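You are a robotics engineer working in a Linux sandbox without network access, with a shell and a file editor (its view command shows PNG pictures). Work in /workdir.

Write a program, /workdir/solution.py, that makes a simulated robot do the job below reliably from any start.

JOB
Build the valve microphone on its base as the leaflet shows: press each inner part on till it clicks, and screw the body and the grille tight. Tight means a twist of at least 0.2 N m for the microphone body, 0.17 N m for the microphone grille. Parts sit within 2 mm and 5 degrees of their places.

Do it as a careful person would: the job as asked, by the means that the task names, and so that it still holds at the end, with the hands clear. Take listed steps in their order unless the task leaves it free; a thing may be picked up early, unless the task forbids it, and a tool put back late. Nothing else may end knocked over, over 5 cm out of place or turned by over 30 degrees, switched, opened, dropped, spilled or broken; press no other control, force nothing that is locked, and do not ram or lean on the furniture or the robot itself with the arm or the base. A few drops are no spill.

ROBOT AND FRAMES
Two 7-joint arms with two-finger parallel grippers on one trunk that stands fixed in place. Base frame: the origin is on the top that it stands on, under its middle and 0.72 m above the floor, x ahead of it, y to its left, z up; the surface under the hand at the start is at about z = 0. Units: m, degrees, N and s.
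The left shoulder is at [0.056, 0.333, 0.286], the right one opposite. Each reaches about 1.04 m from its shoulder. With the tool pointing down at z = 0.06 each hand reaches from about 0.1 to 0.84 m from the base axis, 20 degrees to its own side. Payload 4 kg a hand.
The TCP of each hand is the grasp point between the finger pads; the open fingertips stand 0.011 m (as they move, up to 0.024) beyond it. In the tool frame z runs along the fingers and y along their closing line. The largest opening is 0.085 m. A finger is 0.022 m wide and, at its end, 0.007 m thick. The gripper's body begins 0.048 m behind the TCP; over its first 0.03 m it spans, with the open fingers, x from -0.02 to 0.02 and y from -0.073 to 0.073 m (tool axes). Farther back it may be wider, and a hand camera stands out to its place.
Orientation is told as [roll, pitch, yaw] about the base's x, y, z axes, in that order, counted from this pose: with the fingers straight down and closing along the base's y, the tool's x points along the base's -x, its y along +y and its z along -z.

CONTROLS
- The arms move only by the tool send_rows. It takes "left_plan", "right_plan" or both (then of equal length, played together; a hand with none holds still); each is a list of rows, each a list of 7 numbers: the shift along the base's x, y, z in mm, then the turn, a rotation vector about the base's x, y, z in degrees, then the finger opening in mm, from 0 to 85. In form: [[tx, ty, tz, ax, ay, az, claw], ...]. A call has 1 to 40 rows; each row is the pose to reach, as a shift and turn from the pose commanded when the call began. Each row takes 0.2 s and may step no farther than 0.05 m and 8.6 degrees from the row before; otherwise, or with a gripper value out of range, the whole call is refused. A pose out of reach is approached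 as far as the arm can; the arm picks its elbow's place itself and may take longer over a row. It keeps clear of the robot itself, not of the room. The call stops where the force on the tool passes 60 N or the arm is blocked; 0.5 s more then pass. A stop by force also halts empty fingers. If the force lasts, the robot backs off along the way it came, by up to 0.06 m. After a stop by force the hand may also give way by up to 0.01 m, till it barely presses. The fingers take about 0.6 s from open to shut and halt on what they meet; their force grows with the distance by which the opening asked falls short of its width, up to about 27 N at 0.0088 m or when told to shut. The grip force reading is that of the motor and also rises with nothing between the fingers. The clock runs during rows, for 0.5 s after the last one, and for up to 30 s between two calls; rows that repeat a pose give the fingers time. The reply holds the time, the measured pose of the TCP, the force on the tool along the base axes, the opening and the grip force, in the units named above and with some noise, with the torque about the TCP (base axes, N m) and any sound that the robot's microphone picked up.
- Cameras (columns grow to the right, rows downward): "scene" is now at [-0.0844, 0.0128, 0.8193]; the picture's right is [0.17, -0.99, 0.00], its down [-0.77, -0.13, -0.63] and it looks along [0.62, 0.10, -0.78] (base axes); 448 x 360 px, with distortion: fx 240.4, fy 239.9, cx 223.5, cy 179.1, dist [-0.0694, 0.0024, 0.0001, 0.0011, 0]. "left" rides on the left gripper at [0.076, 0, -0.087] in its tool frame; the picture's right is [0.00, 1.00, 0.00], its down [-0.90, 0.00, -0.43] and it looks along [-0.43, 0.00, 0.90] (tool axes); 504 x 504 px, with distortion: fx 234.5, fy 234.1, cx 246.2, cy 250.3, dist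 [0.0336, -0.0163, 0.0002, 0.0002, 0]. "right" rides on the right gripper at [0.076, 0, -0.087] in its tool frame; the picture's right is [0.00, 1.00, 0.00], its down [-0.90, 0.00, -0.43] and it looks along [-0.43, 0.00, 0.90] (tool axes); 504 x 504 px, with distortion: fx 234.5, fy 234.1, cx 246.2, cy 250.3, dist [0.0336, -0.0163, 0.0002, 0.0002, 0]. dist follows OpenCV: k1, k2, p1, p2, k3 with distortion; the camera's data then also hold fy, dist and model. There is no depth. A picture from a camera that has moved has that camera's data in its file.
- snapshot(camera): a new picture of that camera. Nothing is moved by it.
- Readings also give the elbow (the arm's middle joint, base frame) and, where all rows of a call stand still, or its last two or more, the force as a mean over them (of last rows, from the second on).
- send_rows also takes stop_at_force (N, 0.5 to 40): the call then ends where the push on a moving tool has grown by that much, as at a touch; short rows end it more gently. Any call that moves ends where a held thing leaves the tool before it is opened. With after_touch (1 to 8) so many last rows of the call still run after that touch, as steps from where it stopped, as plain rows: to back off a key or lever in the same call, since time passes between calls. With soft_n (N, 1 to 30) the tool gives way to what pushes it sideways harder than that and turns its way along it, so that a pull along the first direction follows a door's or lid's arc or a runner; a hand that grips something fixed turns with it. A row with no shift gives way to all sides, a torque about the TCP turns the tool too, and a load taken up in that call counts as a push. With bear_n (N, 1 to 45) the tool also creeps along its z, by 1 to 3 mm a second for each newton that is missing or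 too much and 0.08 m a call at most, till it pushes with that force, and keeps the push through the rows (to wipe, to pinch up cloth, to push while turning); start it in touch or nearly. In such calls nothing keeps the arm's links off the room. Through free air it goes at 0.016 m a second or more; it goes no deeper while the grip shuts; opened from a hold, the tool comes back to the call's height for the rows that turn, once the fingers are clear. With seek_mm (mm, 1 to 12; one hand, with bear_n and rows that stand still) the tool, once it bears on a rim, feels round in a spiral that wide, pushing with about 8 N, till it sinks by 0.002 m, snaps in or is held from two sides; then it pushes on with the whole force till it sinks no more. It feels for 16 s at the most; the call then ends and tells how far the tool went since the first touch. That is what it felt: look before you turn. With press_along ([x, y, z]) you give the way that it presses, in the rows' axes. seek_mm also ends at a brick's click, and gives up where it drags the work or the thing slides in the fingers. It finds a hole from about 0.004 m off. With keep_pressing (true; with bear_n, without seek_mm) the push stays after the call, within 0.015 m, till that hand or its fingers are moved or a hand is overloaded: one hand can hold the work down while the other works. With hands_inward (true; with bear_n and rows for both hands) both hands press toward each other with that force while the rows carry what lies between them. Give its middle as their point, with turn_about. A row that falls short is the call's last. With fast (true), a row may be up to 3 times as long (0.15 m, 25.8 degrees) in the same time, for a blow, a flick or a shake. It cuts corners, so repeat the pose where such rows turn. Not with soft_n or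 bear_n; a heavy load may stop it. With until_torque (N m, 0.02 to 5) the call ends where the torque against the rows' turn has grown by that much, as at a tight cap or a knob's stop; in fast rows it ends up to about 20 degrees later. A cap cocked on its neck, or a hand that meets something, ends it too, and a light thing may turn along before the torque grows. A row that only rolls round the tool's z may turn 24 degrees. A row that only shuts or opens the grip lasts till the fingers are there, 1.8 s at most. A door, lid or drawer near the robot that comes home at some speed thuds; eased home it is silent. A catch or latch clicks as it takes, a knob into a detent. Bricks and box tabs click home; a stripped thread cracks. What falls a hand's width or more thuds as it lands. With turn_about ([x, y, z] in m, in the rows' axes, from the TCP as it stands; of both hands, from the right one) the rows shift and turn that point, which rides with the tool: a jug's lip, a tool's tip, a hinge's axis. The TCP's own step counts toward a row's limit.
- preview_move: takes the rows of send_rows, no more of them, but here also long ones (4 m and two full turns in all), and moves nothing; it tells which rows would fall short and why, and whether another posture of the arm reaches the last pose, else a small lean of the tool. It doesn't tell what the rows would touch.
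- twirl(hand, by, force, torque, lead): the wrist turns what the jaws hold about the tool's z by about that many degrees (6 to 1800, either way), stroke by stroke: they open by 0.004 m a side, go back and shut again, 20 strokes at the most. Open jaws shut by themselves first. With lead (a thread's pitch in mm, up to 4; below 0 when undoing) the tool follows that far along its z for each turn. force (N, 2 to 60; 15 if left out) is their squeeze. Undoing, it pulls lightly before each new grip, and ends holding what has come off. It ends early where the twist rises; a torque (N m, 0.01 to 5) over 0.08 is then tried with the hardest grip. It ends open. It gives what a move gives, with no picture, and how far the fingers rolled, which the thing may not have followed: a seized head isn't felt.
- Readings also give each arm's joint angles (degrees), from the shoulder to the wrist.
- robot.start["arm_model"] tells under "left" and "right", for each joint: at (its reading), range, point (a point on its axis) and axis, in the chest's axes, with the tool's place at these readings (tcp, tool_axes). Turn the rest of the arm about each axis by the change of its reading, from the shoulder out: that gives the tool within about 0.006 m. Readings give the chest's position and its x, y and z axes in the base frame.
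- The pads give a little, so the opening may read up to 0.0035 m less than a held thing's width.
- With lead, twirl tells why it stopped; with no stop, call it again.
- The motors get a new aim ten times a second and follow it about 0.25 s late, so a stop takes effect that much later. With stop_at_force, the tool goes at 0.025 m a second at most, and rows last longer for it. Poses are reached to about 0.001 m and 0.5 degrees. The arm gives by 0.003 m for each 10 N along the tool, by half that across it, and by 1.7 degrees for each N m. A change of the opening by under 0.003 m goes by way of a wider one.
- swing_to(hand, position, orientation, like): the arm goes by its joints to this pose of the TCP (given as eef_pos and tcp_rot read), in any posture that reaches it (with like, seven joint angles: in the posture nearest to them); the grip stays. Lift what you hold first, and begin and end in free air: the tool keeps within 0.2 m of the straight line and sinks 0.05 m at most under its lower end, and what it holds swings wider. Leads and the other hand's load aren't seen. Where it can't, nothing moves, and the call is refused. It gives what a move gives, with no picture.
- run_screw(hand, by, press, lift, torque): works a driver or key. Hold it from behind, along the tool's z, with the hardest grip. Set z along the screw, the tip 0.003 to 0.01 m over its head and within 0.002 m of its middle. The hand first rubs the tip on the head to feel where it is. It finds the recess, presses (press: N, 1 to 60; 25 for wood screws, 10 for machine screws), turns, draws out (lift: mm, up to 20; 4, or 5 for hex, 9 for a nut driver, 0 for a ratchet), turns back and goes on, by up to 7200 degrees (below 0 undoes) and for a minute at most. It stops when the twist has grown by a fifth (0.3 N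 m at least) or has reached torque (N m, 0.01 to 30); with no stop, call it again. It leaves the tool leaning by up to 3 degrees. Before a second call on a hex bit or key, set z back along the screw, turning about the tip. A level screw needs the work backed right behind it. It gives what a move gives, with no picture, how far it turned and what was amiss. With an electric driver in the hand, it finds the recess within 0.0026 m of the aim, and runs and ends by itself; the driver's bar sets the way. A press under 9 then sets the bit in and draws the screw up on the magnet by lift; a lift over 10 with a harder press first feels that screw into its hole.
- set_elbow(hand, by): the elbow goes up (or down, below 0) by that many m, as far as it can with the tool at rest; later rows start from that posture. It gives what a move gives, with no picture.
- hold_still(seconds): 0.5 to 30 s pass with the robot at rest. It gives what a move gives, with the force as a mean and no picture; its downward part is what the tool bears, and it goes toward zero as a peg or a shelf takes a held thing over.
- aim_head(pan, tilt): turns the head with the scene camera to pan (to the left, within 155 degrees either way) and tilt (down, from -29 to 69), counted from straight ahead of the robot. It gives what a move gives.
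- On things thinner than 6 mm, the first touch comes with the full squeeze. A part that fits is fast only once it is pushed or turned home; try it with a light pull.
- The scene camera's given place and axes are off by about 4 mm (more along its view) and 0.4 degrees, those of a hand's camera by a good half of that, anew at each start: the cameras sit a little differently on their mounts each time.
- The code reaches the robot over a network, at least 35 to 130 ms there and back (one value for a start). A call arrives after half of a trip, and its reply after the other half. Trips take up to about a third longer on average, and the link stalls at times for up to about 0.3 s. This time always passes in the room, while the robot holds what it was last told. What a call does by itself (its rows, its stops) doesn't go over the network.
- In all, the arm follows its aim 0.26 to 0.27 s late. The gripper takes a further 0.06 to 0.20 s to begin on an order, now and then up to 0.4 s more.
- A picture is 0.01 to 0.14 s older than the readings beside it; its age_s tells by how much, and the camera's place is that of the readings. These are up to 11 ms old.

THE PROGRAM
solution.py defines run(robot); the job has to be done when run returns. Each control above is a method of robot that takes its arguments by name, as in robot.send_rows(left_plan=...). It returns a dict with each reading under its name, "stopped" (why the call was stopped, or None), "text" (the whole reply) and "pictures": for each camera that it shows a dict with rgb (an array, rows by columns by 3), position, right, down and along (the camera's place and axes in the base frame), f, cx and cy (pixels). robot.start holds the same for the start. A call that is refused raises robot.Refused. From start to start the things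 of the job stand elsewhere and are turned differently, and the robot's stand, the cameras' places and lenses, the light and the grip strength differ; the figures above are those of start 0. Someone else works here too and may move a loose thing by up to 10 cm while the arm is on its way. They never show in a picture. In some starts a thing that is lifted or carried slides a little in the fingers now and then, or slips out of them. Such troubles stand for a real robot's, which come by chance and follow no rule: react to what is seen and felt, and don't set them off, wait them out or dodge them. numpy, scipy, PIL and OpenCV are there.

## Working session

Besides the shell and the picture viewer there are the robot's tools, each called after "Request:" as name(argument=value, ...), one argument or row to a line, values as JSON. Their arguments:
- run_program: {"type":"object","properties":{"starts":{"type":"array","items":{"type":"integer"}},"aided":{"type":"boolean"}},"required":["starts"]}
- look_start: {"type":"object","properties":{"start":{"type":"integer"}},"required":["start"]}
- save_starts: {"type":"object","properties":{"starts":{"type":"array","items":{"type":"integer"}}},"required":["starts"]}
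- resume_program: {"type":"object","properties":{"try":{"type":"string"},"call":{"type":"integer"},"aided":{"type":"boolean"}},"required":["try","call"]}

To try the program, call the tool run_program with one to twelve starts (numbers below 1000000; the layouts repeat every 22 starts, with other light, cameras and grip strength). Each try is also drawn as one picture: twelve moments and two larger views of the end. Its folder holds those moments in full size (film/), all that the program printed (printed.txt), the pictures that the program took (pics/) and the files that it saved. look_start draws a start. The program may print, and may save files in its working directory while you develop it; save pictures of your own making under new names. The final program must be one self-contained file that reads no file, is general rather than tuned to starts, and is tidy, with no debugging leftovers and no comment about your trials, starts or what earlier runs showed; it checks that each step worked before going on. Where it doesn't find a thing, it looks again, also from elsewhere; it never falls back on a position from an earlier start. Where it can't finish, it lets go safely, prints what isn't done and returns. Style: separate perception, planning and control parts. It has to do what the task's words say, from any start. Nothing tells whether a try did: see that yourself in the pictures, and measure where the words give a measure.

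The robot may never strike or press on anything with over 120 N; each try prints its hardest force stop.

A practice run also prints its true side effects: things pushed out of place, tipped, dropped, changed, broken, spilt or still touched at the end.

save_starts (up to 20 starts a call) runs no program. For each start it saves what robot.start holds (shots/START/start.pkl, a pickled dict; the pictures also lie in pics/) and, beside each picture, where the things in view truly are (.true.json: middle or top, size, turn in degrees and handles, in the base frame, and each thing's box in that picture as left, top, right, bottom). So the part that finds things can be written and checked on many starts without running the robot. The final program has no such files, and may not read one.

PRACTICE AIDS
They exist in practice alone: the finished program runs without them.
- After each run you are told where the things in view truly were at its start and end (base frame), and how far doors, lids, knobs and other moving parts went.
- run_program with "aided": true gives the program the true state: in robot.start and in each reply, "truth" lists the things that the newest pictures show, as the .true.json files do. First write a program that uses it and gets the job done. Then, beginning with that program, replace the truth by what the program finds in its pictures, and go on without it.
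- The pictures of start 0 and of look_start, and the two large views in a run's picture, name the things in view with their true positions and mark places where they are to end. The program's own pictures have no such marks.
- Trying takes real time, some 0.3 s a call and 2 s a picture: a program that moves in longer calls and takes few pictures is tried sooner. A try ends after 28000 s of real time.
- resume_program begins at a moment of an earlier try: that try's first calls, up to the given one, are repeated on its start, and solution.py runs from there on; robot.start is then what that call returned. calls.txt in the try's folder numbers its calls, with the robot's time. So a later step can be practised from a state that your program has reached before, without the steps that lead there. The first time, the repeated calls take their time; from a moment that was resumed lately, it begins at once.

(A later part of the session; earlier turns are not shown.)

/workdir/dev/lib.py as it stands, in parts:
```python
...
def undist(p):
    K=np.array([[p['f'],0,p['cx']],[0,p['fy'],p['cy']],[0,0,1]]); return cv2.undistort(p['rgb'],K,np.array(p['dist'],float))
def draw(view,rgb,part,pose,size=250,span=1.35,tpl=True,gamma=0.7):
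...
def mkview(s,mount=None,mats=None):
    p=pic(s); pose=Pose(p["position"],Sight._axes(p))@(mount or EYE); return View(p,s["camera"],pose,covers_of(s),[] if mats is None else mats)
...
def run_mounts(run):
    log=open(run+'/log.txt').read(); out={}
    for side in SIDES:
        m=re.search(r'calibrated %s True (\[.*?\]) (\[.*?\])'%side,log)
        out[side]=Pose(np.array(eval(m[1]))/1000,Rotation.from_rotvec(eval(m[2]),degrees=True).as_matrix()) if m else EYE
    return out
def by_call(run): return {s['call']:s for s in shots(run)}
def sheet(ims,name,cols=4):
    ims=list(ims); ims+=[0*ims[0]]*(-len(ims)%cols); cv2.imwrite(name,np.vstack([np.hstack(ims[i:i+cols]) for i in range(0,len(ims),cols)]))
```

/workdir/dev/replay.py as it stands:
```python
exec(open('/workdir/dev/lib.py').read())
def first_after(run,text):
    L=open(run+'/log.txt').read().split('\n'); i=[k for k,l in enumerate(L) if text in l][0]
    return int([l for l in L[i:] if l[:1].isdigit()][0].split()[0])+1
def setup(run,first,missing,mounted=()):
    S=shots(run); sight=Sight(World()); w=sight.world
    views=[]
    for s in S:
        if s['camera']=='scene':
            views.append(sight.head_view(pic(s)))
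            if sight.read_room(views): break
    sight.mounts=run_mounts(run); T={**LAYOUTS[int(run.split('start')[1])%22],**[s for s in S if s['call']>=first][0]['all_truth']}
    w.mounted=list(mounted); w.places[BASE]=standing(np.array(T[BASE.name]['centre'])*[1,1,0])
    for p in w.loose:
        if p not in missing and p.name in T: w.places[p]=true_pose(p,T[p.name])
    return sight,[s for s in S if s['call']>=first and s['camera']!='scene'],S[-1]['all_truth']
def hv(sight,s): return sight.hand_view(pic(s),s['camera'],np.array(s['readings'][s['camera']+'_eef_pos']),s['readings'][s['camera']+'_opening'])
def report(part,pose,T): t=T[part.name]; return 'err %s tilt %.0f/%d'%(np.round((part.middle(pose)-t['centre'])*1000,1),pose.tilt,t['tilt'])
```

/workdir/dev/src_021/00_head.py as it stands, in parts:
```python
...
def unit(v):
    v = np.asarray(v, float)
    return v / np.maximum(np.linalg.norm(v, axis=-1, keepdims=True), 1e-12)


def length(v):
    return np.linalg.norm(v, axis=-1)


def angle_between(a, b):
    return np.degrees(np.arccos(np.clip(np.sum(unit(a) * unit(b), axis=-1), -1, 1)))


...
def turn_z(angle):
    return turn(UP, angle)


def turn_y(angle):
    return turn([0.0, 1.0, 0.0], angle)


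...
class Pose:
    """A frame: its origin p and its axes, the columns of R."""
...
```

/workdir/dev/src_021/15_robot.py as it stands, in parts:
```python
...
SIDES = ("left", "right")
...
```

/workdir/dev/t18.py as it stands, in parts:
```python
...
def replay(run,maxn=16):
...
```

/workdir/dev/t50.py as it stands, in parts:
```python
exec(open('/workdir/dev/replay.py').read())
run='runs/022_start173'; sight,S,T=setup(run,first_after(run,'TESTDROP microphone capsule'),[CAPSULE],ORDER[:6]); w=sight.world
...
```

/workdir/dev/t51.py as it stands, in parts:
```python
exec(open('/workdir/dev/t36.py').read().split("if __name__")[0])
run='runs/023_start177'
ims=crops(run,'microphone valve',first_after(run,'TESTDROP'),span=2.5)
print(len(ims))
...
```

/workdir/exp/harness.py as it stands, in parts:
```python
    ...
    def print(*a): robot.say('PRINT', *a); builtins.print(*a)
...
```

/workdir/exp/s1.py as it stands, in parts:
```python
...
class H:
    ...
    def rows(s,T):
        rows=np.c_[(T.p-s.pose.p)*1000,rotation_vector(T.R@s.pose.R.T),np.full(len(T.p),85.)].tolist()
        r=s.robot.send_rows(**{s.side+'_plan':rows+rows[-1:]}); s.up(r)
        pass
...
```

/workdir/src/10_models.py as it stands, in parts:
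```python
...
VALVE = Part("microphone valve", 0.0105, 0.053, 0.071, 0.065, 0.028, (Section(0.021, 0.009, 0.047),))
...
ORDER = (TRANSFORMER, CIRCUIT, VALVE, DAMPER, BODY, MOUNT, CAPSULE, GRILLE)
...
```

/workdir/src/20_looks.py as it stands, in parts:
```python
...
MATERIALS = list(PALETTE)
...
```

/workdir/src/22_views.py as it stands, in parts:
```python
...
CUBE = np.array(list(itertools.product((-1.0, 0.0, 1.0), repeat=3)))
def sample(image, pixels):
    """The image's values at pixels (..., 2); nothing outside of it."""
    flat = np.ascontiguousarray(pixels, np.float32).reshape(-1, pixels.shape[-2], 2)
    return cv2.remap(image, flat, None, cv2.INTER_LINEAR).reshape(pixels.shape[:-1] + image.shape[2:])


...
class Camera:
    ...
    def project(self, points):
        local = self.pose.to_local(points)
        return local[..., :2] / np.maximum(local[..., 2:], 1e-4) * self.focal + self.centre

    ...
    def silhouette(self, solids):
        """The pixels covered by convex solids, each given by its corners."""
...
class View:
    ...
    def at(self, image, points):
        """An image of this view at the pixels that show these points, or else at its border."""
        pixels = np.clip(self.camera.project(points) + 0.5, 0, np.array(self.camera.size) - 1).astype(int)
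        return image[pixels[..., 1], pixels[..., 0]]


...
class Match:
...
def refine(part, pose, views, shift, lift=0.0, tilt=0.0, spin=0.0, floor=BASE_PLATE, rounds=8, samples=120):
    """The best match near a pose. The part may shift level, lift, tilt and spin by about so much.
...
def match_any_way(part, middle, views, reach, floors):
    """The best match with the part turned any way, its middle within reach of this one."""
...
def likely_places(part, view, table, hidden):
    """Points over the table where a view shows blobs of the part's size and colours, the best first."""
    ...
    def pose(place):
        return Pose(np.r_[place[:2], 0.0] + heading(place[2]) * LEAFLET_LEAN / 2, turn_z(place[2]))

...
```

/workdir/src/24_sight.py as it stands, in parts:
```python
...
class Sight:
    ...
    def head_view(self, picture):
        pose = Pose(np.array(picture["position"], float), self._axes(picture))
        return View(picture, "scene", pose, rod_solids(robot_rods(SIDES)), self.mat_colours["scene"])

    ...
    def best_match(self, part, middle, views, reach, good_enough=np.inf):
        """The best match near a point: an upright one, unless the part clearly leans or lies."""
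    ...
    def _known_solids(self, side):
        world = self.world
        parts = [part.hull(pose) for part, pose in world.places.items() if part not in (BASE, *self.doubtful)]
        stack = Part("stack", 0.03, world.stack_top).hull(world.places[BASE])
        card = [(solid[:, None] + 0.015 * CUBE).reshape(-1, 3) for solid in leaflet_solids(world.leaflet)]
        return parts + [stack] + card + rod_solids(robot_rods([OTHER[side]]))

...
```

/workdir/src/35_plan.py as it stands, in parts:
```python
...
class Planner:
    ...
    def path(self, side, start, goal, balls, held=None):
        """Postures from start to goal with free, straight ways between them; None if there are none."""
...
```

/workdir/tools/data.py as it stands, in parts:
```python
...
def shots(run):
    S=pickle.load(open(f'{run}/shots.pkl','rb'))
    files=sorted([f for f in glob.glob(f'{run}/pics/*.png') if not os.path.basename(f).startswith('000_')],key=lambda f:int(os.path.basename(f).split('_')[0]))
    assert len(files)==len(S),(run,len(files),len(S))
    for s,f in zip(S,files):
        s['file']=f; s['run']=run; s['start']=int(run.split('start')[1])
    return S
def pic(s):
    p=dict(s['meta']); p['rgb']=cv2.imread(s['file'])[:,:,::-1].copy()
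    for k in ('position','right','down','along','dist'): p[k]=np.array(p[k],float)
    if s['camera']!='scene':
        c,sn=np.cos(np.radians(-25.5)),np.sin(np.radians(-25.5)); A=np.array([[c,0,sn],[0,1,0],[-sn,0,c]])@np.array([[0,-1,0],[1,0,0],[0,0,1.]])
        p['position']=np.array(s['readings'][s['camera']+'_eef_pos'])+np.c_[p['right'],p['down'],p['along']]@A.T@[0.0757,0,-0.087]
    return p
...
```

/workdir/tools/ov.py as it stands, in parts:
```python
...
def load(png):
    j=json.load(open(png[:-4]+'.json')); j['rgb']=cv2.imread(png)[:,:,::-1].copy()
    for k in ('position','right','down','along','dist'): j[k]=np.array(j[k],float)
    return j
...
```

View /workdir/view/drops.png

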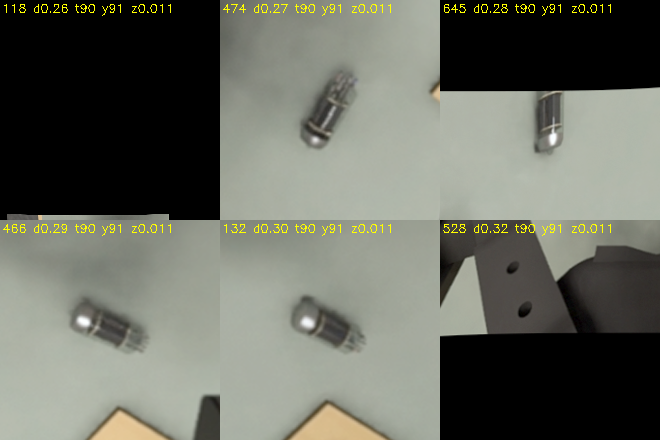

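```bash
cd /workdir && cat > dev/t52.py <<'E'
exec(open('/workdir/dev/replay.py').read())
import multiprocessing as mp
run='runs/023_start177'; part=VALVE
sight,S,T=setup(run,first_after(run,'TESTDROP'),[part],ORDER[:2]); c=np.array(T[part.name]['centre'])
V=[]
for s in S:
    if length(np.array(s['meta']['position'])-c)>0.55 or not any(t['name']==part.name for t in s['truth']): continue
    v=hv(sight,s)
    if v.at(v.open,c+0.025*CUBE).mean()>0.9: V.append((s,v))
print(len(V))
def go(i):
    s,v=V[i]
    m=sight.best_match(part,c,[v],0.005)
    places=likely_places(part,v,sight.world.table,v.camera.silhouette(sight._known_solids(v.side)))
    rank=[k for k,p in enumerate(places) if length((p-c)[:2])<0.035]
    m2=sight.best_match(part,places[rank[0]],[v],0.006+part.height/10) if rank else None
    im=draw(v,undist(pic(s)),part,m.pose,220,1.8)
    return f"{s['call']} d={length(v.sight(c)):.2f} score {m.score:.2f} {report(part,m.pose,T)} ax {m.pose.axis} rank {rank} of {len(places)} "+(f"off {(places[rank[0]]-c)[:2]*1000} -> {m2.score:.2f} {report(part,m2.pose,T)} ax {m2.pose.axis}" if rank else ''),im
with mp.Pool(os.cpu_count()) as P: R=P.map(go,range(min(len(V),24)))
for x,_ in R: print(x)
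sheet([im for _,im in R],'view/drops.png',6)
E
nproc; python3 dev/t52.py; sed -n '/TESTDROP/,$p' runs/023_start177/log.txt | cut -c1-200 | sed -n 1,45p
```

```text
2
16
120 d=0.40 score 0.52 err [-1.3 -2.3 -2.2] tilt 90/90 ax [-1.   -0.02  0.  ] rank [3] of 7 off [ 9.38 -8.11] -> 0.52 err [-1.3 -2.3 -2.3] tilt 90/90 ax [-1.   -0.02  0.  ]
132 d=0.30 score 0.75 err [-1.1  0.4  0.1] tilt 90/90 ax [-1.   -0.01  0.  ] rank [2] of 6 off [-14.62   6.89] -> 0.75 err [-0.9  0.2 -0.3] tilt 90/90 ax [-1.   -0.02  0.  ]
146 d=0.33 score 0.55 err [-0.9 -3.9 -2.3] tilt 90/90 ax [-1.    0.01  0.  ] rank [2] of 4 off [-11.62 -14.11] -> 0.55 err [-0.9 -3.9 -2.3] tilt 90/90 ax [-1.    0.01  0.  ]
377 d=0.49 score 0.74 err [-1.1  0.1 -2.4] tilt 88/90 ax [-1.    0.03  0.03] rank [5] of 11 off [-14.62   3.89] -> 0.75 err [-1.1  0.1 -2.4] tilt 89/90 ax [-1.    0.03  0.02]
397 d=0.38 score 0.45 err [ 0.1 -5.1 -2.2] tilt 90/90 ax [-1.    0.05  0.  ] rank [0] of 3 off [ -2.62 -20.11] -> 0.45 err [ 0.2 -5.1 -2.2] tilt 90/90 ax [-1.    0.06  0.  ]
462 d=0.26 score 0.78 err [-4.5  0.4 -2.2] tilt 90/90 ax [ 1.    0.01 -0.  ] rank [0] of 5 off [-11.62   0.89] -> 0.78 err [-4.5  0.4 -2.2] tilt 90/90 ax [ 1.    0.01 -0.  ]
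464 d=0.29 score 0.57 err [-0.3 -2.6  0. ] tilt 90/90 ax [-0.99  0.11 -0.  ] rank [2] of 6 off [  0.38 -11.11] -> 0.57 err [ 3.3 -8.   8.6] tilt 90/90 ax [-1.    0.09  0.  ]
466 d=0.29 score 0.66 err [-0.2 -0.3 -2.2] tilt 90/90 ax [-1.   -0.02  0.  ] rank [1] of 2 off [-14.62   6.89] -> 0.65 err [-0.2 -0.3 -2.3] tilt 90/90 ax [-1.   -0.02  0.  ]
472 d=0.44 score 0.89 err [-14.    2.5   8.6] tilt 90/90 ax [-1.    0.01  0.  ] rank [2] of 5 off [-17.62   3.89] -> 0.89 err [-13.9   2.5   8.6] tilt 90/90 ax [-1.    0.01  0.  ]
474 d=0.27 score 0.86 err [0.8 2.1 3. ] tilt 90/90 ax [-1.   -0.05 -0.  ] rank [2] of 5 off [-5.62  3.89] -> 0.87 err [0.7 2.  2.7] tilt 90/90 ax [-1.   -0.05 -0.  ]
647 d=0.30 score 0.53 err [-0.6 -3.2 -2.2] tilt 90/90 ax [-1.    0.02  0.  ] rank [2] of 4 off [ -8.62 -11.11] -> 0.53 err [-0.6 -3.2 -2.2] tilt 90/90 ax [-1.    0.02  0.  ]
649 d=0.51 score 0.92 err [-11.1  -1.5   4.9] tilt 90/90 ax [-1.   -0.01  0.  ] rank [1] of 4 off [-20.62  -5.11] -> 0.92 err [-11.5  -1.6   5.1] tilt 90/90 ax [-1.   -0.01  0.  ]
659 d=0.41 score 0.53 err [-1.  -1.1 -2.2] tilt 90/90 ax [-0.99 -0.14  0.  ] rank [6] of 8 off [ 12.38 -11.11] -> 0.54 err [-0.9 -1.1 -2.3] tilt 90/90 ax [-0.99 -0.13  0.  ]
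667 d=0.28 score 0.86 err [1.5 2.3 5.7] tilt 90/90 ax [-1.   -0.03 -0.  ] rank [1] of 5 off [-5.62  3.89] -> 0.87 err [1.6 2.4 5.7] tilt 90/90 ax [-1.   -0.03 -0.  ]
669 d=0.37 score 0.65 err [-0.5 -1.1 -1.9] tilt 90/90 ax [-1.   -0.09  0.  ] rank [2] of 6 off [-14.62 -11.11] -> 0.65 err [-0.5 -1.1 -1.9] tilt 90/90 ax [-1.   -0.09  0.  ]
673 d=0.37 score 0.74 err [-0.7  1.4  0.5] tilt 90/90 ax [-1.   -0.05 -0.  ] rank [0] of 2 off [-2.62  3.89] -> 0.74 err [-0.6  1.5  0.8] tilt 90/90 ax [-1.   -0.05 -0.  ]
# TESTDROP microphone valve [0.746, 0.272, 0.109]
112 t=275.0  l 6x[-23.4,-1.3,14.7,0.1,-0.2,3.3,31.0]  p=[0.7224,0.2703,0.1231] r=[-0.5,14.9,176.0] F=[-0.4,-0.3,0.7] M=[0.0,0.01,-0.02] o=0.0314 q=[6,47,2,71,-1,47,-1] 
113 t=276.6  l 4x[0.0,0.0,0.0,0.0,0.0,0.0,11.0]  p=[0.7225,0.2703,0.1231] r=[-0.5,14.9,176.0] F=[-0.7,-0.1,0.8] M=[0.0,0.06,-0.02] o=0.0112 q=[6,47,2,71,-1,47,-1] 
114 t=278.2  l 3x[0.0,0.0,0.0,0.0,0.0,0.0,45.0]  p=[0.7225,0.2703,0.123] r=[-0.5,14.9,176.0] F=[-0.2,-0.4,-0.8] M=[0.03,0.01,-0.03] o=0.0453 q=[6,47,2,71,-1,47,-1] 
# PRINT Trying again: the microphone valve slipped out of the fingers.
# LOSE valve {'name': 'microphone valve', 'centre': [0.799, 0.278, 0.027], 'size': [0.021, 0.021, 0.053], 'yaw': 128.0, 'tilt': 0, 'foot_top_z': [0.0, 0.053]}
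115 t=280.9 swing_to l   p=[0.6753,0.2908,0.2675] r=[-17.5,7.2,-175.8] F=[-0.6,0.6,-0.2] M=[0.01,0.01,0.02] o=0.0453 q=[14,43,2,53,18,83,-20] 
116 t=282.7 swing_to l   p=[0.5295,0.1837,0.1936] r=[-16.7,-18.9,-154.2] F=[0.4,-1.0,0.0] M=[0.02,-0.01,0.0] o=0.0453 q=[17,50,-1,56,0,99,-40] 
117 t=284.3  l 3x[0.0,0.0,0.0,0.0,0.0,0.0,85.0]  p=[0.5296,0.1847,0.1933] r=[-16.7,-19.0,-154.2] F=[-0.4,0.1,0.1] M=[0.02,0.0,0.0] o=0.0852 q=[17,50,-1,56,0,99,-40] 
118 snapshot left pre microphone valve
119 t=286.9 swing_to l   p=[0.5945,0.0926,0.2746] r=[-0.2,-0.3,172.6] F=[-0.4,-0.2,-0.1] M=[0.0,-0.02,0.0] o=0.0852 q=[24,40,0,54,0,86,-16] 
120 snapshot left search
# searched 2.6s missing ['valve'] hints [('valve', 0.52), ('valve', 0.54), ('valve', 0.59), ('valve', 0.52)] unsearched 402
121 t=292.8 swing_to l   p=[0.1813,0.0692,0.2185] r=[0.0,-25.0,142.1] F=[0.6,-0.7,-0.1] M=[0.02,-0.03,-0.02] o=0.0852 q=[55,21,-2,104,-7,79,-16] 
122 snapshot left search
#   hint valve 0.59 refuted err=[-439.7, -102.8, 2.7] tilt 90/90
# searched 2.7s missing ['valve'] hints [('valve', 0.52), ('valve', 0.54), ('valve', 0.52)] unsearched 338
123 t=300.0 swing_to l   p=[0.4005,0.2936,0.1837] r=[-0.2,-0.2,-105.8] F=[0.8,-0.2,0.2] M=[-0.02,-0.02,0.01] o=0.0852 q=[7,14,2,116,-1,50,-79] 
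124 snapshot left search
#   hint valve 0.54 refuted err=[-170.7, -28.9, 11.6] tilt 90/90
# searched 2.3s missing ['valve'] hints [('valve', 0.52), ('valve', 0.52), ('valve', 0.66)] unsearched 324
125 t=311.6 swing_to l   p=[0.2082,0.2192,0.1848] r=[24.9,-2.0,66.0] F=[0.1,-0.5,1.0] M=[-0.01,-0.02,-0.02] o=0.0852 q=[31,14,-2,123,-2,68,81] 
126 snapshot left search
#   hint valve 0.66 refuted err=[-559.4, 11.9, -2.2] tilt 90/90
# searched 1.8s missing ['valve'] hints [('valve', 0.52), ('valve', 0.52), ('valve', 0.52)] unsearched 323
127 t=315.6 swing_to l   p=[0.3102,0.21,0.1858] r=[0.2,0.2,74.7] F=[0.7,0.3,0.3] M=[-0.03,-0.03,0.03] o=0.0852 q=[26,6,1,126,0,48,81] 
128 snapshot left search
#   hint valve 0.52 refuted err=[-253.4, -85.8, 14.4] tilt 90/90
# searched 1.9s missing ['valve'] hints [('valve', 0.52), ('valve', 0.52), ('valve', 1.04)] unsearched 322
129 t=322.6 swing_to l   p=[0.126,0.124,0.1875] r=[-0.2,0.0,100.8] F=[-0.6,-0.2,0.5] M=[-0.03,-0.01,-0.01] o=0.0852 q=[72,-3,0,134,0,48,7] 
130 snapshot left search
#   hint valve 1.04 refuted err=[-441.1, -106.4, 15.5] tilt 0/90
# searched 2.5s missing ['valve'] hints [('valve', 0.52), ('valve', 0.52)] unsearched 318
131 t=333.0 swing_to l   p=[0.6246,0.2962,0.1866] r=[15.6,-12.6,-57.0] F=[1.3,0.7,-0.2] M=[0.0,0.03,0.01] o=0.0852 q=[4,28,1,96,-2,36,-126] 
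132 snapshot left search
#   hint valve 0.52 refuted err=[-1.3, -2.3, -2.3] tilt 90/90
# searched 2.2s missing ['valve'] hints [('valve', 0.52)] unsearched 282
133 t=337.9 swing_to l   p=[0.3216,0.3412,0.1771] r=[0.2,-0.3,-70.6] F=[0.2,0.4,-0.2] M=[0.0,0.04,0.02] o=0.0852 q=[-2,5,1,129,0,46,-106] 
134 snapshot left search
#   hint valve 0.52 refuted err=[-515.0, 9.5, 5.9] tilt 90/90
# searched 2.6s missing ['valve'] hints [('valve', 0.55)] unsearched 282
135 t=344.0 swing_to l   p=[0.2101,0.1328,0.1697] r=[0.2,0.2,-168.4] F=[0.3,-0.3,0.2] M=[0.02,0.0,0.02] o=0.0852 q=[48,4,-5,132,1,44,-65] 
136 snapshot left search
#   hint valve 0.55 refuted err=[-537.6, 0.3, -2.1] tilt 90/90
# searched 2.2s missing ['valve'] hints [('valve', 1.07)] unsearched 273
```

View /workdir/view/drops.png

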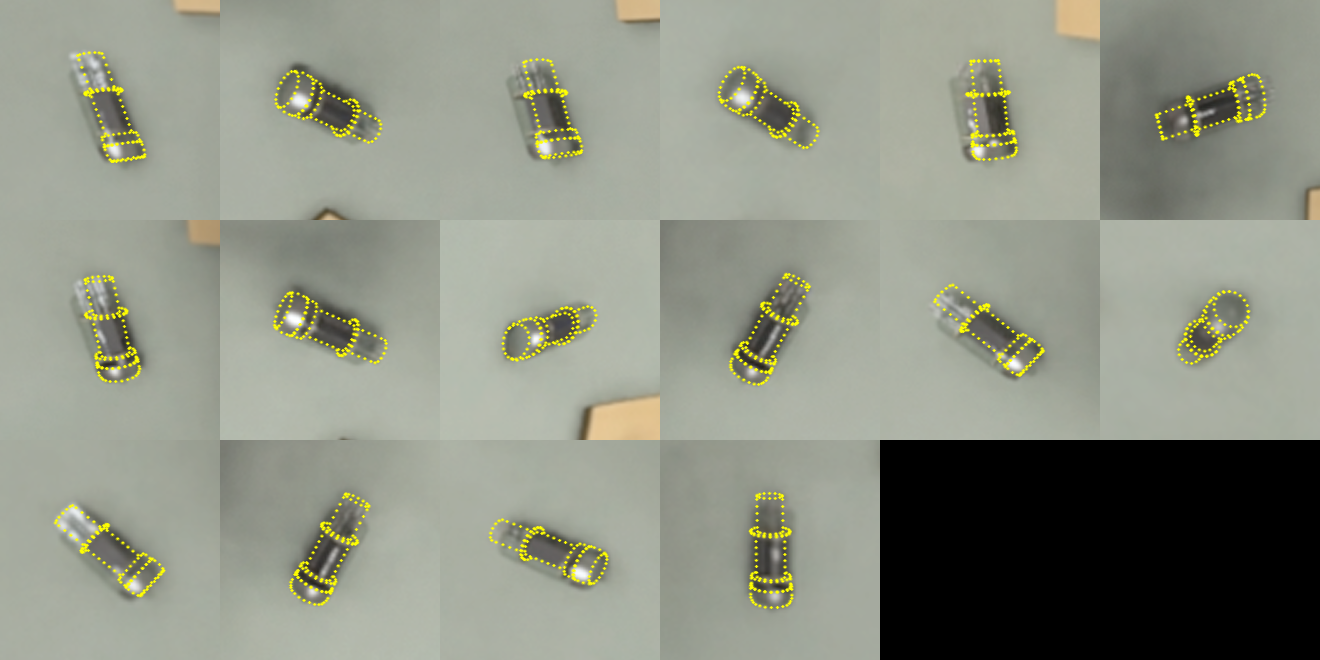

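```bash
cd /workdir && cat tools/data.py; ls dev; cat > dev/t53.py <<'E'
exec(open('/workdir/dev/lib.py').read())
import collections
C=collections.Counter()
for run in sorted(glob.glob('runs/0*')):
    if not os.path.exists(run+'/shots.pkl'): continue
    try: S=shots(run)
    except Exception as e: continue
    for s in S:
        for t in s.get('truth') or []:
            if t['name']==VALVE.name and t['tilt']>45 and s['camera']!='scene' and length(np.array(s['meta']['position'])-t['centre'])<0.55: C[run,tuple(t['centre']),t['tilt'],t['yaw']]+=1
for k,v in C.items(): print(k,v)
E
python3 dev/t53.py
```

```text
import pickle, glob, json, cv2, numpy as np, os
def shots(run):
    S=pickle.load(open(f'{run}/shots.pkl','rb'))
    files=sorted([f for f in glob.glob(f'{run}/pics/*.png') if not os.path.basename(f).startswith('000_')],key=lambda f:int(os.path.basename(f).split('_')[0]))
    assert len(files)==len(S),(run,len(files),len(S))
    for s,f in zip(S,files):
        s['file']=f; s['run']=run; s['start']=int(run.split('start')[1])
    return S
def pic(s):
    p=dict(s['meta']); p['rgb']=cv2.imread(s['file'])[:,:,::-1].copy()
    for k in ('position','right','down','along','dist'): p[k]=np.array(p[k],float)
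    if s['camera']!='scene':
        c,sn=np.cos(np.radians(-25.5)),np.sin(np.radians(-25.5)); A=np.array([[c,0,sn],[0,1,0],[-sn,0,c]])@np.array([[0,-1,0],[1,0,0],[0,0,1.]])
        p['position']=np.array(s['readings'][s['camera']+'_eef_pos'])+np.c_[p['right'],p['down'],p['along']]@A.T@[0.0757,0,-0.087]
    return p
def all_shots(pat='runs/01[12]_*'):
    out=[]
    for r in sorted(glob.glob(pat)):
        if os.path.exists(r+'/shots.pkl'): out+=shots(r)
    return out
a.txt
b.txt
ba.pkl
ba.py
badge.pkl
caps.pkl
collect.py
colours.pkl
core.py
drift.py
gmm.py
lib.py
lib_old.py
lying_valve.png
old_shapes.py
palette.py
replay.py
smoke.py
src_017
src_018b
src_021
t1.py
t10.py
t10_0.pkl
t10_1.pkl
t10b.py
t10c.py
t11.py
t11_0.txt
t11b.py
t12.py
t13.py
t14.py
t14_0.pkl
t14_1.pkl
t14b.py
t14c.py
t15.py
t16.py
t17.py
t18.py
t19.py
t2.py
t20.py
t21.py
t22.py
t23.py
t24.py
t25.py
t26.py
t27.py
t28.py
t29.py
t3.py
t30.py
t31.py
t32.py
t33.py
t34.py
t35.py
t36.py
t37.py
t38.py
t39.py
t4.py
t40.py
t41.py
t42.py
t43.py
t44.py
t45.py
t46.py
t47.py
t48.py
t49.py
t5.py
t50.py
t51.py
t52.py
t6.py
t7.py
t8.py
t9.py
x.png
('runs/012_start75', (0.724, 0.089, 0.01), 90, -92.0) 26
('runs/017_start97', (0.724, 0.089, 0.01), 90, -92.0) 12
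('runs/018_start119', (0.724, 0.089, 0.01), 90, -92.0) 23
('runs/021_start158', (0.403, -0.168, 0.011), 90, -53.0) 7
('runs/021_start159', (0.422, 0.086, 0.025), 90, -79.0) 27
('runs/021_start163', (0.724, 0.089, 0.01), 90, -92.0) 29
('runs/022_start168', (0.686, 0.213, 0.011), 90, 16.0) 75
('runs/022_start169', (0.051, -0.04, 0.011), 90, 7.0) 23
('runs/023_start177', (0.706, 0.271, 0.011), 90, 91.0) 75
('runs/023_start180', (0.552, -0.145, 0.011), 90, 24.0) 22
```

```bash
cd /workdir && cat > dev/t54.py <<'E'
exec(open('/workdir/dev/lib.py').read())
import multiprocessing as mp
INST=[('runs/012_start75',(0.724,0.089,0.01)),('runs/017_start97',(0.724,0.089,0.01)),('runs/018_start119',(0.724,0.089,0.01)),('runs/021_start158',(0.403,-0.168,0.011)),('runs/021_start159',(0.422,0.086,0.025)),('runs/021_start163',(0.724,0.089,0.01)),('runs/022_start168',(0.686,0.213,0.011)),('runs/022_start169',(0.051,-0.04,0.011)),('runs/023_start177',(0.706,0.271,0.011)),('runs/023_start180',(0.552,-0.145,0.011))]
def go(a):
    run,c=a; c=np.array(c); M=run_mounts(run); V=[]; mats={s:[] for s in SIDES}; seen=set()
    for s in shots(run):
        if s['camera']=='scene': continue
        t=[t for t in s['truth'] or [] if t['name']==VALVE.name and tuple(t['centre'])==tuple(c)]
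        d=length(np.array(s['meta']['position'])-c); key=tuple(np.round(np.array(s['meta']['position'])/0.03))
        if not t or d>0.5 or key in seen or s['call']<14: continue
        v=mkview(s,M[s['camera']],mats[s['camera']])
        if v.at(v.open,c+0.025*CUBE).mean()>0.95: V.append((s,v)); seen.add(key); yaw=t[0]['yaw']
    V.sort(key=lambda x:length(x[1].sight(c))); V=V[:14]
    if not V: return None
    best=None
    for sg in (90,-90):
        R=turn_z(yaw+sg*1.0)@turn_y(90.); pose=Pose(c-R[:,2]*VALVE.height/2,R)
        m=refine(VALVE,pose,[v for _,v in V[:6]],0.001,0.001,1,floor=0.02)
        if best is None or m.score>best.score: best=m; b=(sg,pose)
    print(run,len(V),b[0],round(best.score,2),best.scores,(best.middle-c)*1000,best.pose.axis,flush=True)
    return run,b[1],[(s,M[s['camera']]) for s,_ in V]
with mp.Pool(2) as P: R=[r for r in P.map(go,INST) if r]
pickle.dump([(r,(p.p,p.R),[(s,(m.p,m.R)) for s,m in L]) for r,p,L in R],open('dev/lying_valves.pkl','wb'))
E
time python3 dev/t54.py
```

```text
runs/018_start119 9 -90 0.74 [0.71 0.78 0.83 0.6  0.66 0.84] [-0.42  0.56  0.56] [-1.    0.04  0.  ]
runs/012_start75 8 -90 0.69 [0.64 0.76 0.74 0.78 0.7  0.52] [-0.85  0.01  0.2 ] [-1.    0.05 -0.  ]
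runs/021_start158 5 -90 0.72 [0.84 0.7  0.55 0.71 0.81] [-0.43  0.01 -1.95] [-0.8 -0.6  0. ]
runs/017_start97 3 -90 0.58 [0.53 0.53 0.7 ] [ 2.93 -3.23 -0.63] [-1.    0.06 -0.  ]
runs/021_start159 14 -90 0.51 [0.51 0.47 0.71 0.47 0.45 0.43] [-0.01 -0.52  1.39] [-0.99 -0.13 -0.  ]
runs/021_start163 6 -90 0.69 [0.69 0.69 0.56 0.55 0.77 0.87] [-0.96 -0.35 -0.21] [-1.    0.06  0.  ]
runs/022_start168 14 90 0.75 [0.86 0.55 1.01 0.55 0.67 0.85] [-0.32 -0.34 -0.42] [-0.27  0.96  0.  ]
runs/022_start169 8 -90 0.69 [0.48 0.79 0.8  0.74 0.52 0.79] [ 0.45 -0.35 -1.31] [ 0.14 -0.99  0.  ]
runs/023_start177 14 90 0.62 [0.66 0.82 0.64 0.53 0.73 0.37] [-0.73  0.46 -1.02] [-1.   -0.01  0.  ]
runs/023_start180 10 90 0.68 [0.63 0.92 0.55 0.91 0.56 0.51] [-0.34 -0.23 -0.33] [-0.4   0.92  0.  ]
real	0m51.934s
user	1m25.190s
sys	0m4.039s
```

```bash
cd /workdir && cat > dev/t55.py <<'E'
exec(open('/workdir/dev/lib.py').read())
D=pickle.load(open('dev/lying_valves.pkl','rb')); rows=[]; K=4
u,w=np.meshgrid(np.arange(-16,16,1/K),np.arange(60,-8,-1/K))
acc={k:[] for k in ('rgb','ev','eh','lab')}
for run,pose,L in D:
    pose=Pose(*pose); mats={s:[] for s in SIDES}; V=[(s,mkview(s,Pose(*m),mats[s['camera']])) for s,m in L]
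    m=refine(VALVE,pose,[v for _,v in V],0.001,0.0005,1,floor=0.02); pose=m.pose; ims=[]
    for s,v in V:
        sight=unit(v.sight(m.middle)); a=angle_between(sight,pose.axis)
        if not 55<a<125: continue
        x=unit(np.cross(pose.axis,sight)); x*=np.sign(x[2]) or 1
        P=pose.p+u[...,None]/1000*x+w[...,None]/1000*pose.axis; px=v.camera.project(P)
        im=sample(np.ascontiguousarray(undist(pic(s))[:,:,::-1]),px); ims.append(im)
        d=unit(v.camera.project(pose.p+0.053*pose.axis)-v.camera.project(pose.p)); n=np.array([d[1]**2-d[0]**2,-2*d[0]*d[1]])
        if '159' not in run:
            acc['rgb'].append(im.astype(float)); acc['ev'].append(sample(v.edges,px)@n); acc['lab'].append(np.stack([sample(e,px) for e in v.evidence]))
    rows+=ims[:3]
print(len(acc['rgb']))
mean=np.mean(acc['rgb'],0); e=np.mean(acc['ev'],0); E=np.dstack([np.clip(e,0,1)*400,0*e,np.clip(-e,0,1)*400]).clip(0,255).astype(np.uint8)
lab=np.mean(acc['lab'],0); ex=[np.uint8(mean),E]
for n in ('anode','dark','slate','steel','mesh','nickel','beige','white','mat'):
    im=np.dstack([lab[MATERIALS.index(n)]]*3).astype(np.uint8).copy(); cv2.putText(im,n,(2,12),0,0.5,(0,255,255)); ex.append(im)
for im in ex:
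    for z in range(0,60,10): cv2.line(im,(0,(60-z)*K),(6,(60-z)*K),(0,255,0))
    for r in (-10,-5,0,5,10): cv2.line(im,((16+r)*K,68*K-6),((16+r)*K,68*K),(0,255,0))
sheet(ex+rows[:22],'view/drops.png',11)
np.set_printoptions(linewidth=250)
print('vertical-edge by r (cols) and z (rows)'); rr=np.arange(-13,14)
print('   ',' '.join('%4d'%r for r in rr))
for z in range(56,-4,-2): print('%3d'%z,' '.join('%4d'%(100*e[(60-z)*K,(16+r)*K]) for r in rr))
for n in ('anode','dark','slate','steel','mesh','nickel','beige','white'): print('%7s'%n,' '.join('%4d'%((lab[MATERIALS.index(n)][(60-z)*K,12*K:20*K].mean()-128)/1.27) for z in range(0,54,2)))
E
time python3 dev/t55.py
```

```text
63
vertical-edge by r (cols) and z (rows)
     -13  -12  -11  -10   -9   -8   -7   -6   -5   -4   -3   -2   -1    0    1    2    3    4    5    6    7    8    9   10   11   12   13
 56    0   -1   -3   -6   -9  -13  -18  -22  -26  -27  -30  -34  -41  -41  -32  -21  -15  -12  -12   -9   -5    0    3    4    4    4    3
 54    0   -2   -5  -10  -17  -25  -32  -35  -34  -32  -28  -23  -18  -13   -8   -6   -8  -12  -16  -18  -13   -3    3    4    4    4    3
 52    4    0   -2   -5  -11  -21  -30  -29  -25  -18   -9   -5   -4   -5   -8  -10   -8   -7   -8  -12  -12    0   15   14    8    5    4
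 50   17   15   16   15    8   -1   -1    0   -3   -2    0    0   -1   -6  -14  -20  -17  -10   -2    2    4   12   31   37   25   14    7
 48   33   35   37   30   15    6    4    2   -1    0    2    1    1   -1  -10  -14   -7    2   10   11    9   10   24   43   37   22   12
 46   40   43   42   31   14    1    0   -2    0    5    9    8   10   12    3   -3   -3    1    9   12   12   12   24   43   40   26   14
 44   40   44   43   30   10   -4   -8   -4    4   17   20   15   14   14    4   -6   -8   -6   -1    1    2    7   26   46   41   24   12
 42   41   48   48   37   18    3   -1    0    2    4    0  -11  -10   -4   -2   -4   -4   -4   -2   -3   -6   -5    8   27   30   20   11
 40   42   50   53   44   23    1   -6   -7   -7   -7   -8   -7   -6   -6   -8  -11  -12   -7   -4   -3   -1    3   15   30   34   22   12
 38   43   51   55   52   31    5   -4   -7  -11  -11   -9   -6   -7   -8   -4   -6  -10   -6   -7   -8   -4    9   27   40   39   25   15
 36   45   56   60   54   36   13    7    5    3    4    4    8    8    7   12    5    2    3    0    0   11   23   29   38   39   27   16
 34   44   58   64   58   43   21   16   13   11   10    9   13   11   11   16   11   10   10    4    5   25   38   36   40   40   28   17
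 32   43   60   67   61   46   26   20   17   13   10    9   13   11   11   16   12   14   10    7   12   36   47   42   44   43   30   18
 30   44   60   69   63   47   28   23   19   16   13   13   16   14   13   15   12   15   11   10   18   42   52   45   47   46   31   18
 28   44   61   70   63   47   29   24   19   17   16   16   20   17   19   20   20   20   15   14   21   47   53   45   47   48   31   18
 26   43   61   69   63   47   28   23   21   17   18   19   21   19   19   20   16   18   12   14   21   47   54   45   46   48   32   17
 24   43   60   69   63   47   27   20   18   17   18   20   23   21   17   19   16   12   11   13   20   46   53   43   45   48   31   16
 22   43   60   67   60   43   25   17   14   13   14   16   19   20   15   18   15   11   12   12   18   42   50   41   43   44   27   12
 20   42   58   64   55   37   18    9    4    2    2    3    5    7    5    7    5    3    3    2    5   24   33   32   38   41   25   11
 18   37   52   60   53   33   10    0   -4   -6   -8   -9   -8   -7   -6   -6   -9  -12  -15  -14  -12   -1   14   27   41   45   28   12
 16   32   45   55   49   31    9   -1   -1   -9  -13  -17  -19  -19  -18  -16  -18  -14  -16  -19  -16   -6    3   18   36   45   27   12
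 14   30   43   55   46   23    9    8   11    3   -1   -6   -6   -2   -3   -4   -6   -1   -1   -2    2    7    6   11   32   45   29   12
 12   28   41   55   46   23   11   15   22   12    4   -2   -1    5    3    4    5   12   12   11   20   23   14   14   35   49   30   12
 10   25   39   55   49   25   12   15   24   16    7    4    5    8    7    8    8   15   17   15   22   20   12   16   39   51   30   12
  8   19   30   45   47   29   12   10   14   11    5    1    2    3    1    4    6    8    6    7   14   13    9   12   28   29   17    7
  6   15   22   29   36   31   13    6    6    2    0   -3    0    2   -1    1    4    5    1    2   11    5   -6   -3    4    5    4    3
  4   11   17   24   30   24   11    8   14    6    3   -1    1    2   -1    0    4    7    5    8   25   24    9    3    3    3    3    2
  2    8   12   19   23   16    4    4   11    3    0    0   -6   -4   -8   -7   -2    3    2    6   26   27   10    3    2    1    1    0
  0    4    7   10   10    2   -4   -3   -2   -9   -9  -12  -11   -9  -12  -10   -5   -3  -11  -10    7   12    5    0    0    0   -1   -2
 -2    0    1    2    1   -1   -5   -6   -8  -12  -14  -15  -14  -14  -16  -14  -11   -9   -9   -6   -1    0    0   -2   -3   -3   -3   -2
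  anode  -48  -19   -5    0    0    4   16   35   54   68   60   56   55   55   54   56   57   58   61   61   48   20    4   -6    1    6    3
   dark  -76  -57  -44  -44  -49  -50  -42  -28  -24   13   51   66   74   74   72   69   55   45   37    0  -34  -34  -28  -39  -41  -43  -55
  slate  -73  -44  -27  -30  -38  -40  -35  -23  -16   14   56   73   83   85   84   82   69   54   44    3  -31  -19   -1   -3    2    5  -30
  steel  -17   19   28   17    9   18   29   43   53   52   45   43   43   45   48   51   54   55   58   63   53   52   78   79   69   45    0
   mesh   -5   16   23   33   40   37   39   47   52   37  -12  -33  -45  -48  -49  -41  -27  -18    5   41   47   29   -7  -13    7   27   46
 nickel   -4   16   16    7    6   14   21   33   52   30  -23  -48  -60  -63  -63  -53  -38  -28   -4   41   44   21   13   14   34   42   22
  beige  -94  -92  -91  -92  -92  -87  -77  -66  -41  -45  -75  -91  -97  -98  -98  -96  -86  -75  -65  -40  -41  -71  -78  -86  -85  -85  -85
  white  -14   11   16    3   -4    5   15   26   34   21   -2  -11  -13   -9   -6   -1    6   11   19   36   34   29   50   53   46   23  -16
real	0m29.393s
user	0m28.374s
sys	0m1.004s
```

View /workdir/view/drops.png

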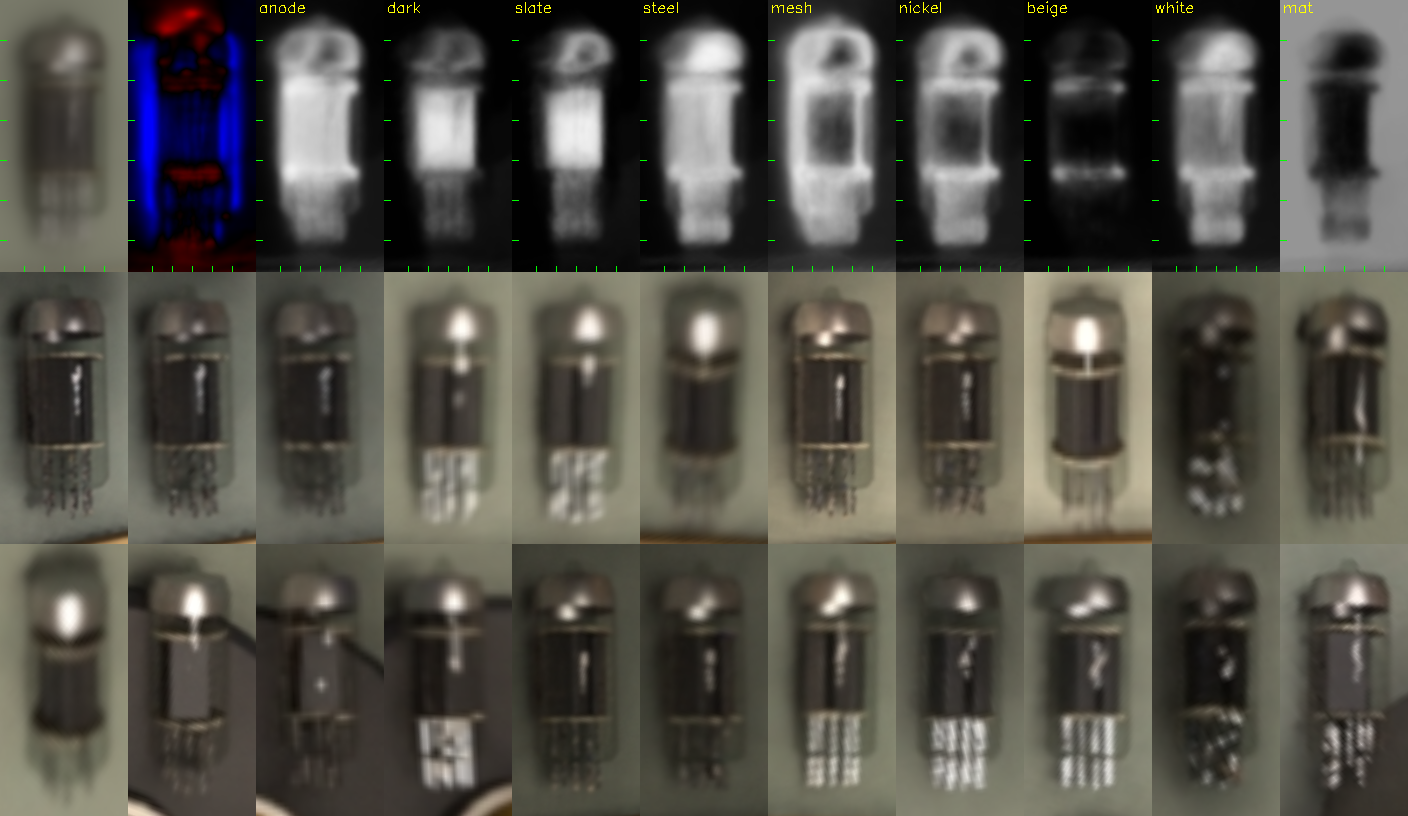

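```bash
cd /workdir && grep -n -B2 "FOUND err=\[-7[89]" runs/023_start177/log.txt | grep snapshot | head -6; cat > dev/t56.py <<'E'
exec(open('/workdir/dev/lib.py').read())
run='runs/023_start177'; M=run_mounts(run); B=by_call(run); L=open(run+'/log.txt').read().split('\n'); ims=[]
for i,l in enumerate(L):
    if 'FOUND err=[-7' in l:
        c=int(L[i-1].split()[0]) if L[i-1][0].isdigit() else None
        if c is None: continue
        s=B[c]; v=mkview(s,M[s['camera']]); e=eval(l.split('err=')[1].split(']')[0]+']'); mid=np.array([0.706,0.271,0.011])+np.array(e)/1000
        m=match_any_way(VALVE,mid,[v],0.003,(0.0,0.009)); ims.append(draw(v,undist(pic(s)),VALVE,m.pose,400,5))
sheet(ims[:3],'view/drops.png',3)
E
python3 dev/t56.py
```

```text
293-200 snapshot left search
306-208 snapshot left search
323-219 snapshot right search
362-246 snapshot left search
396-271 snapshot left search
448-306 snapshot left search
```

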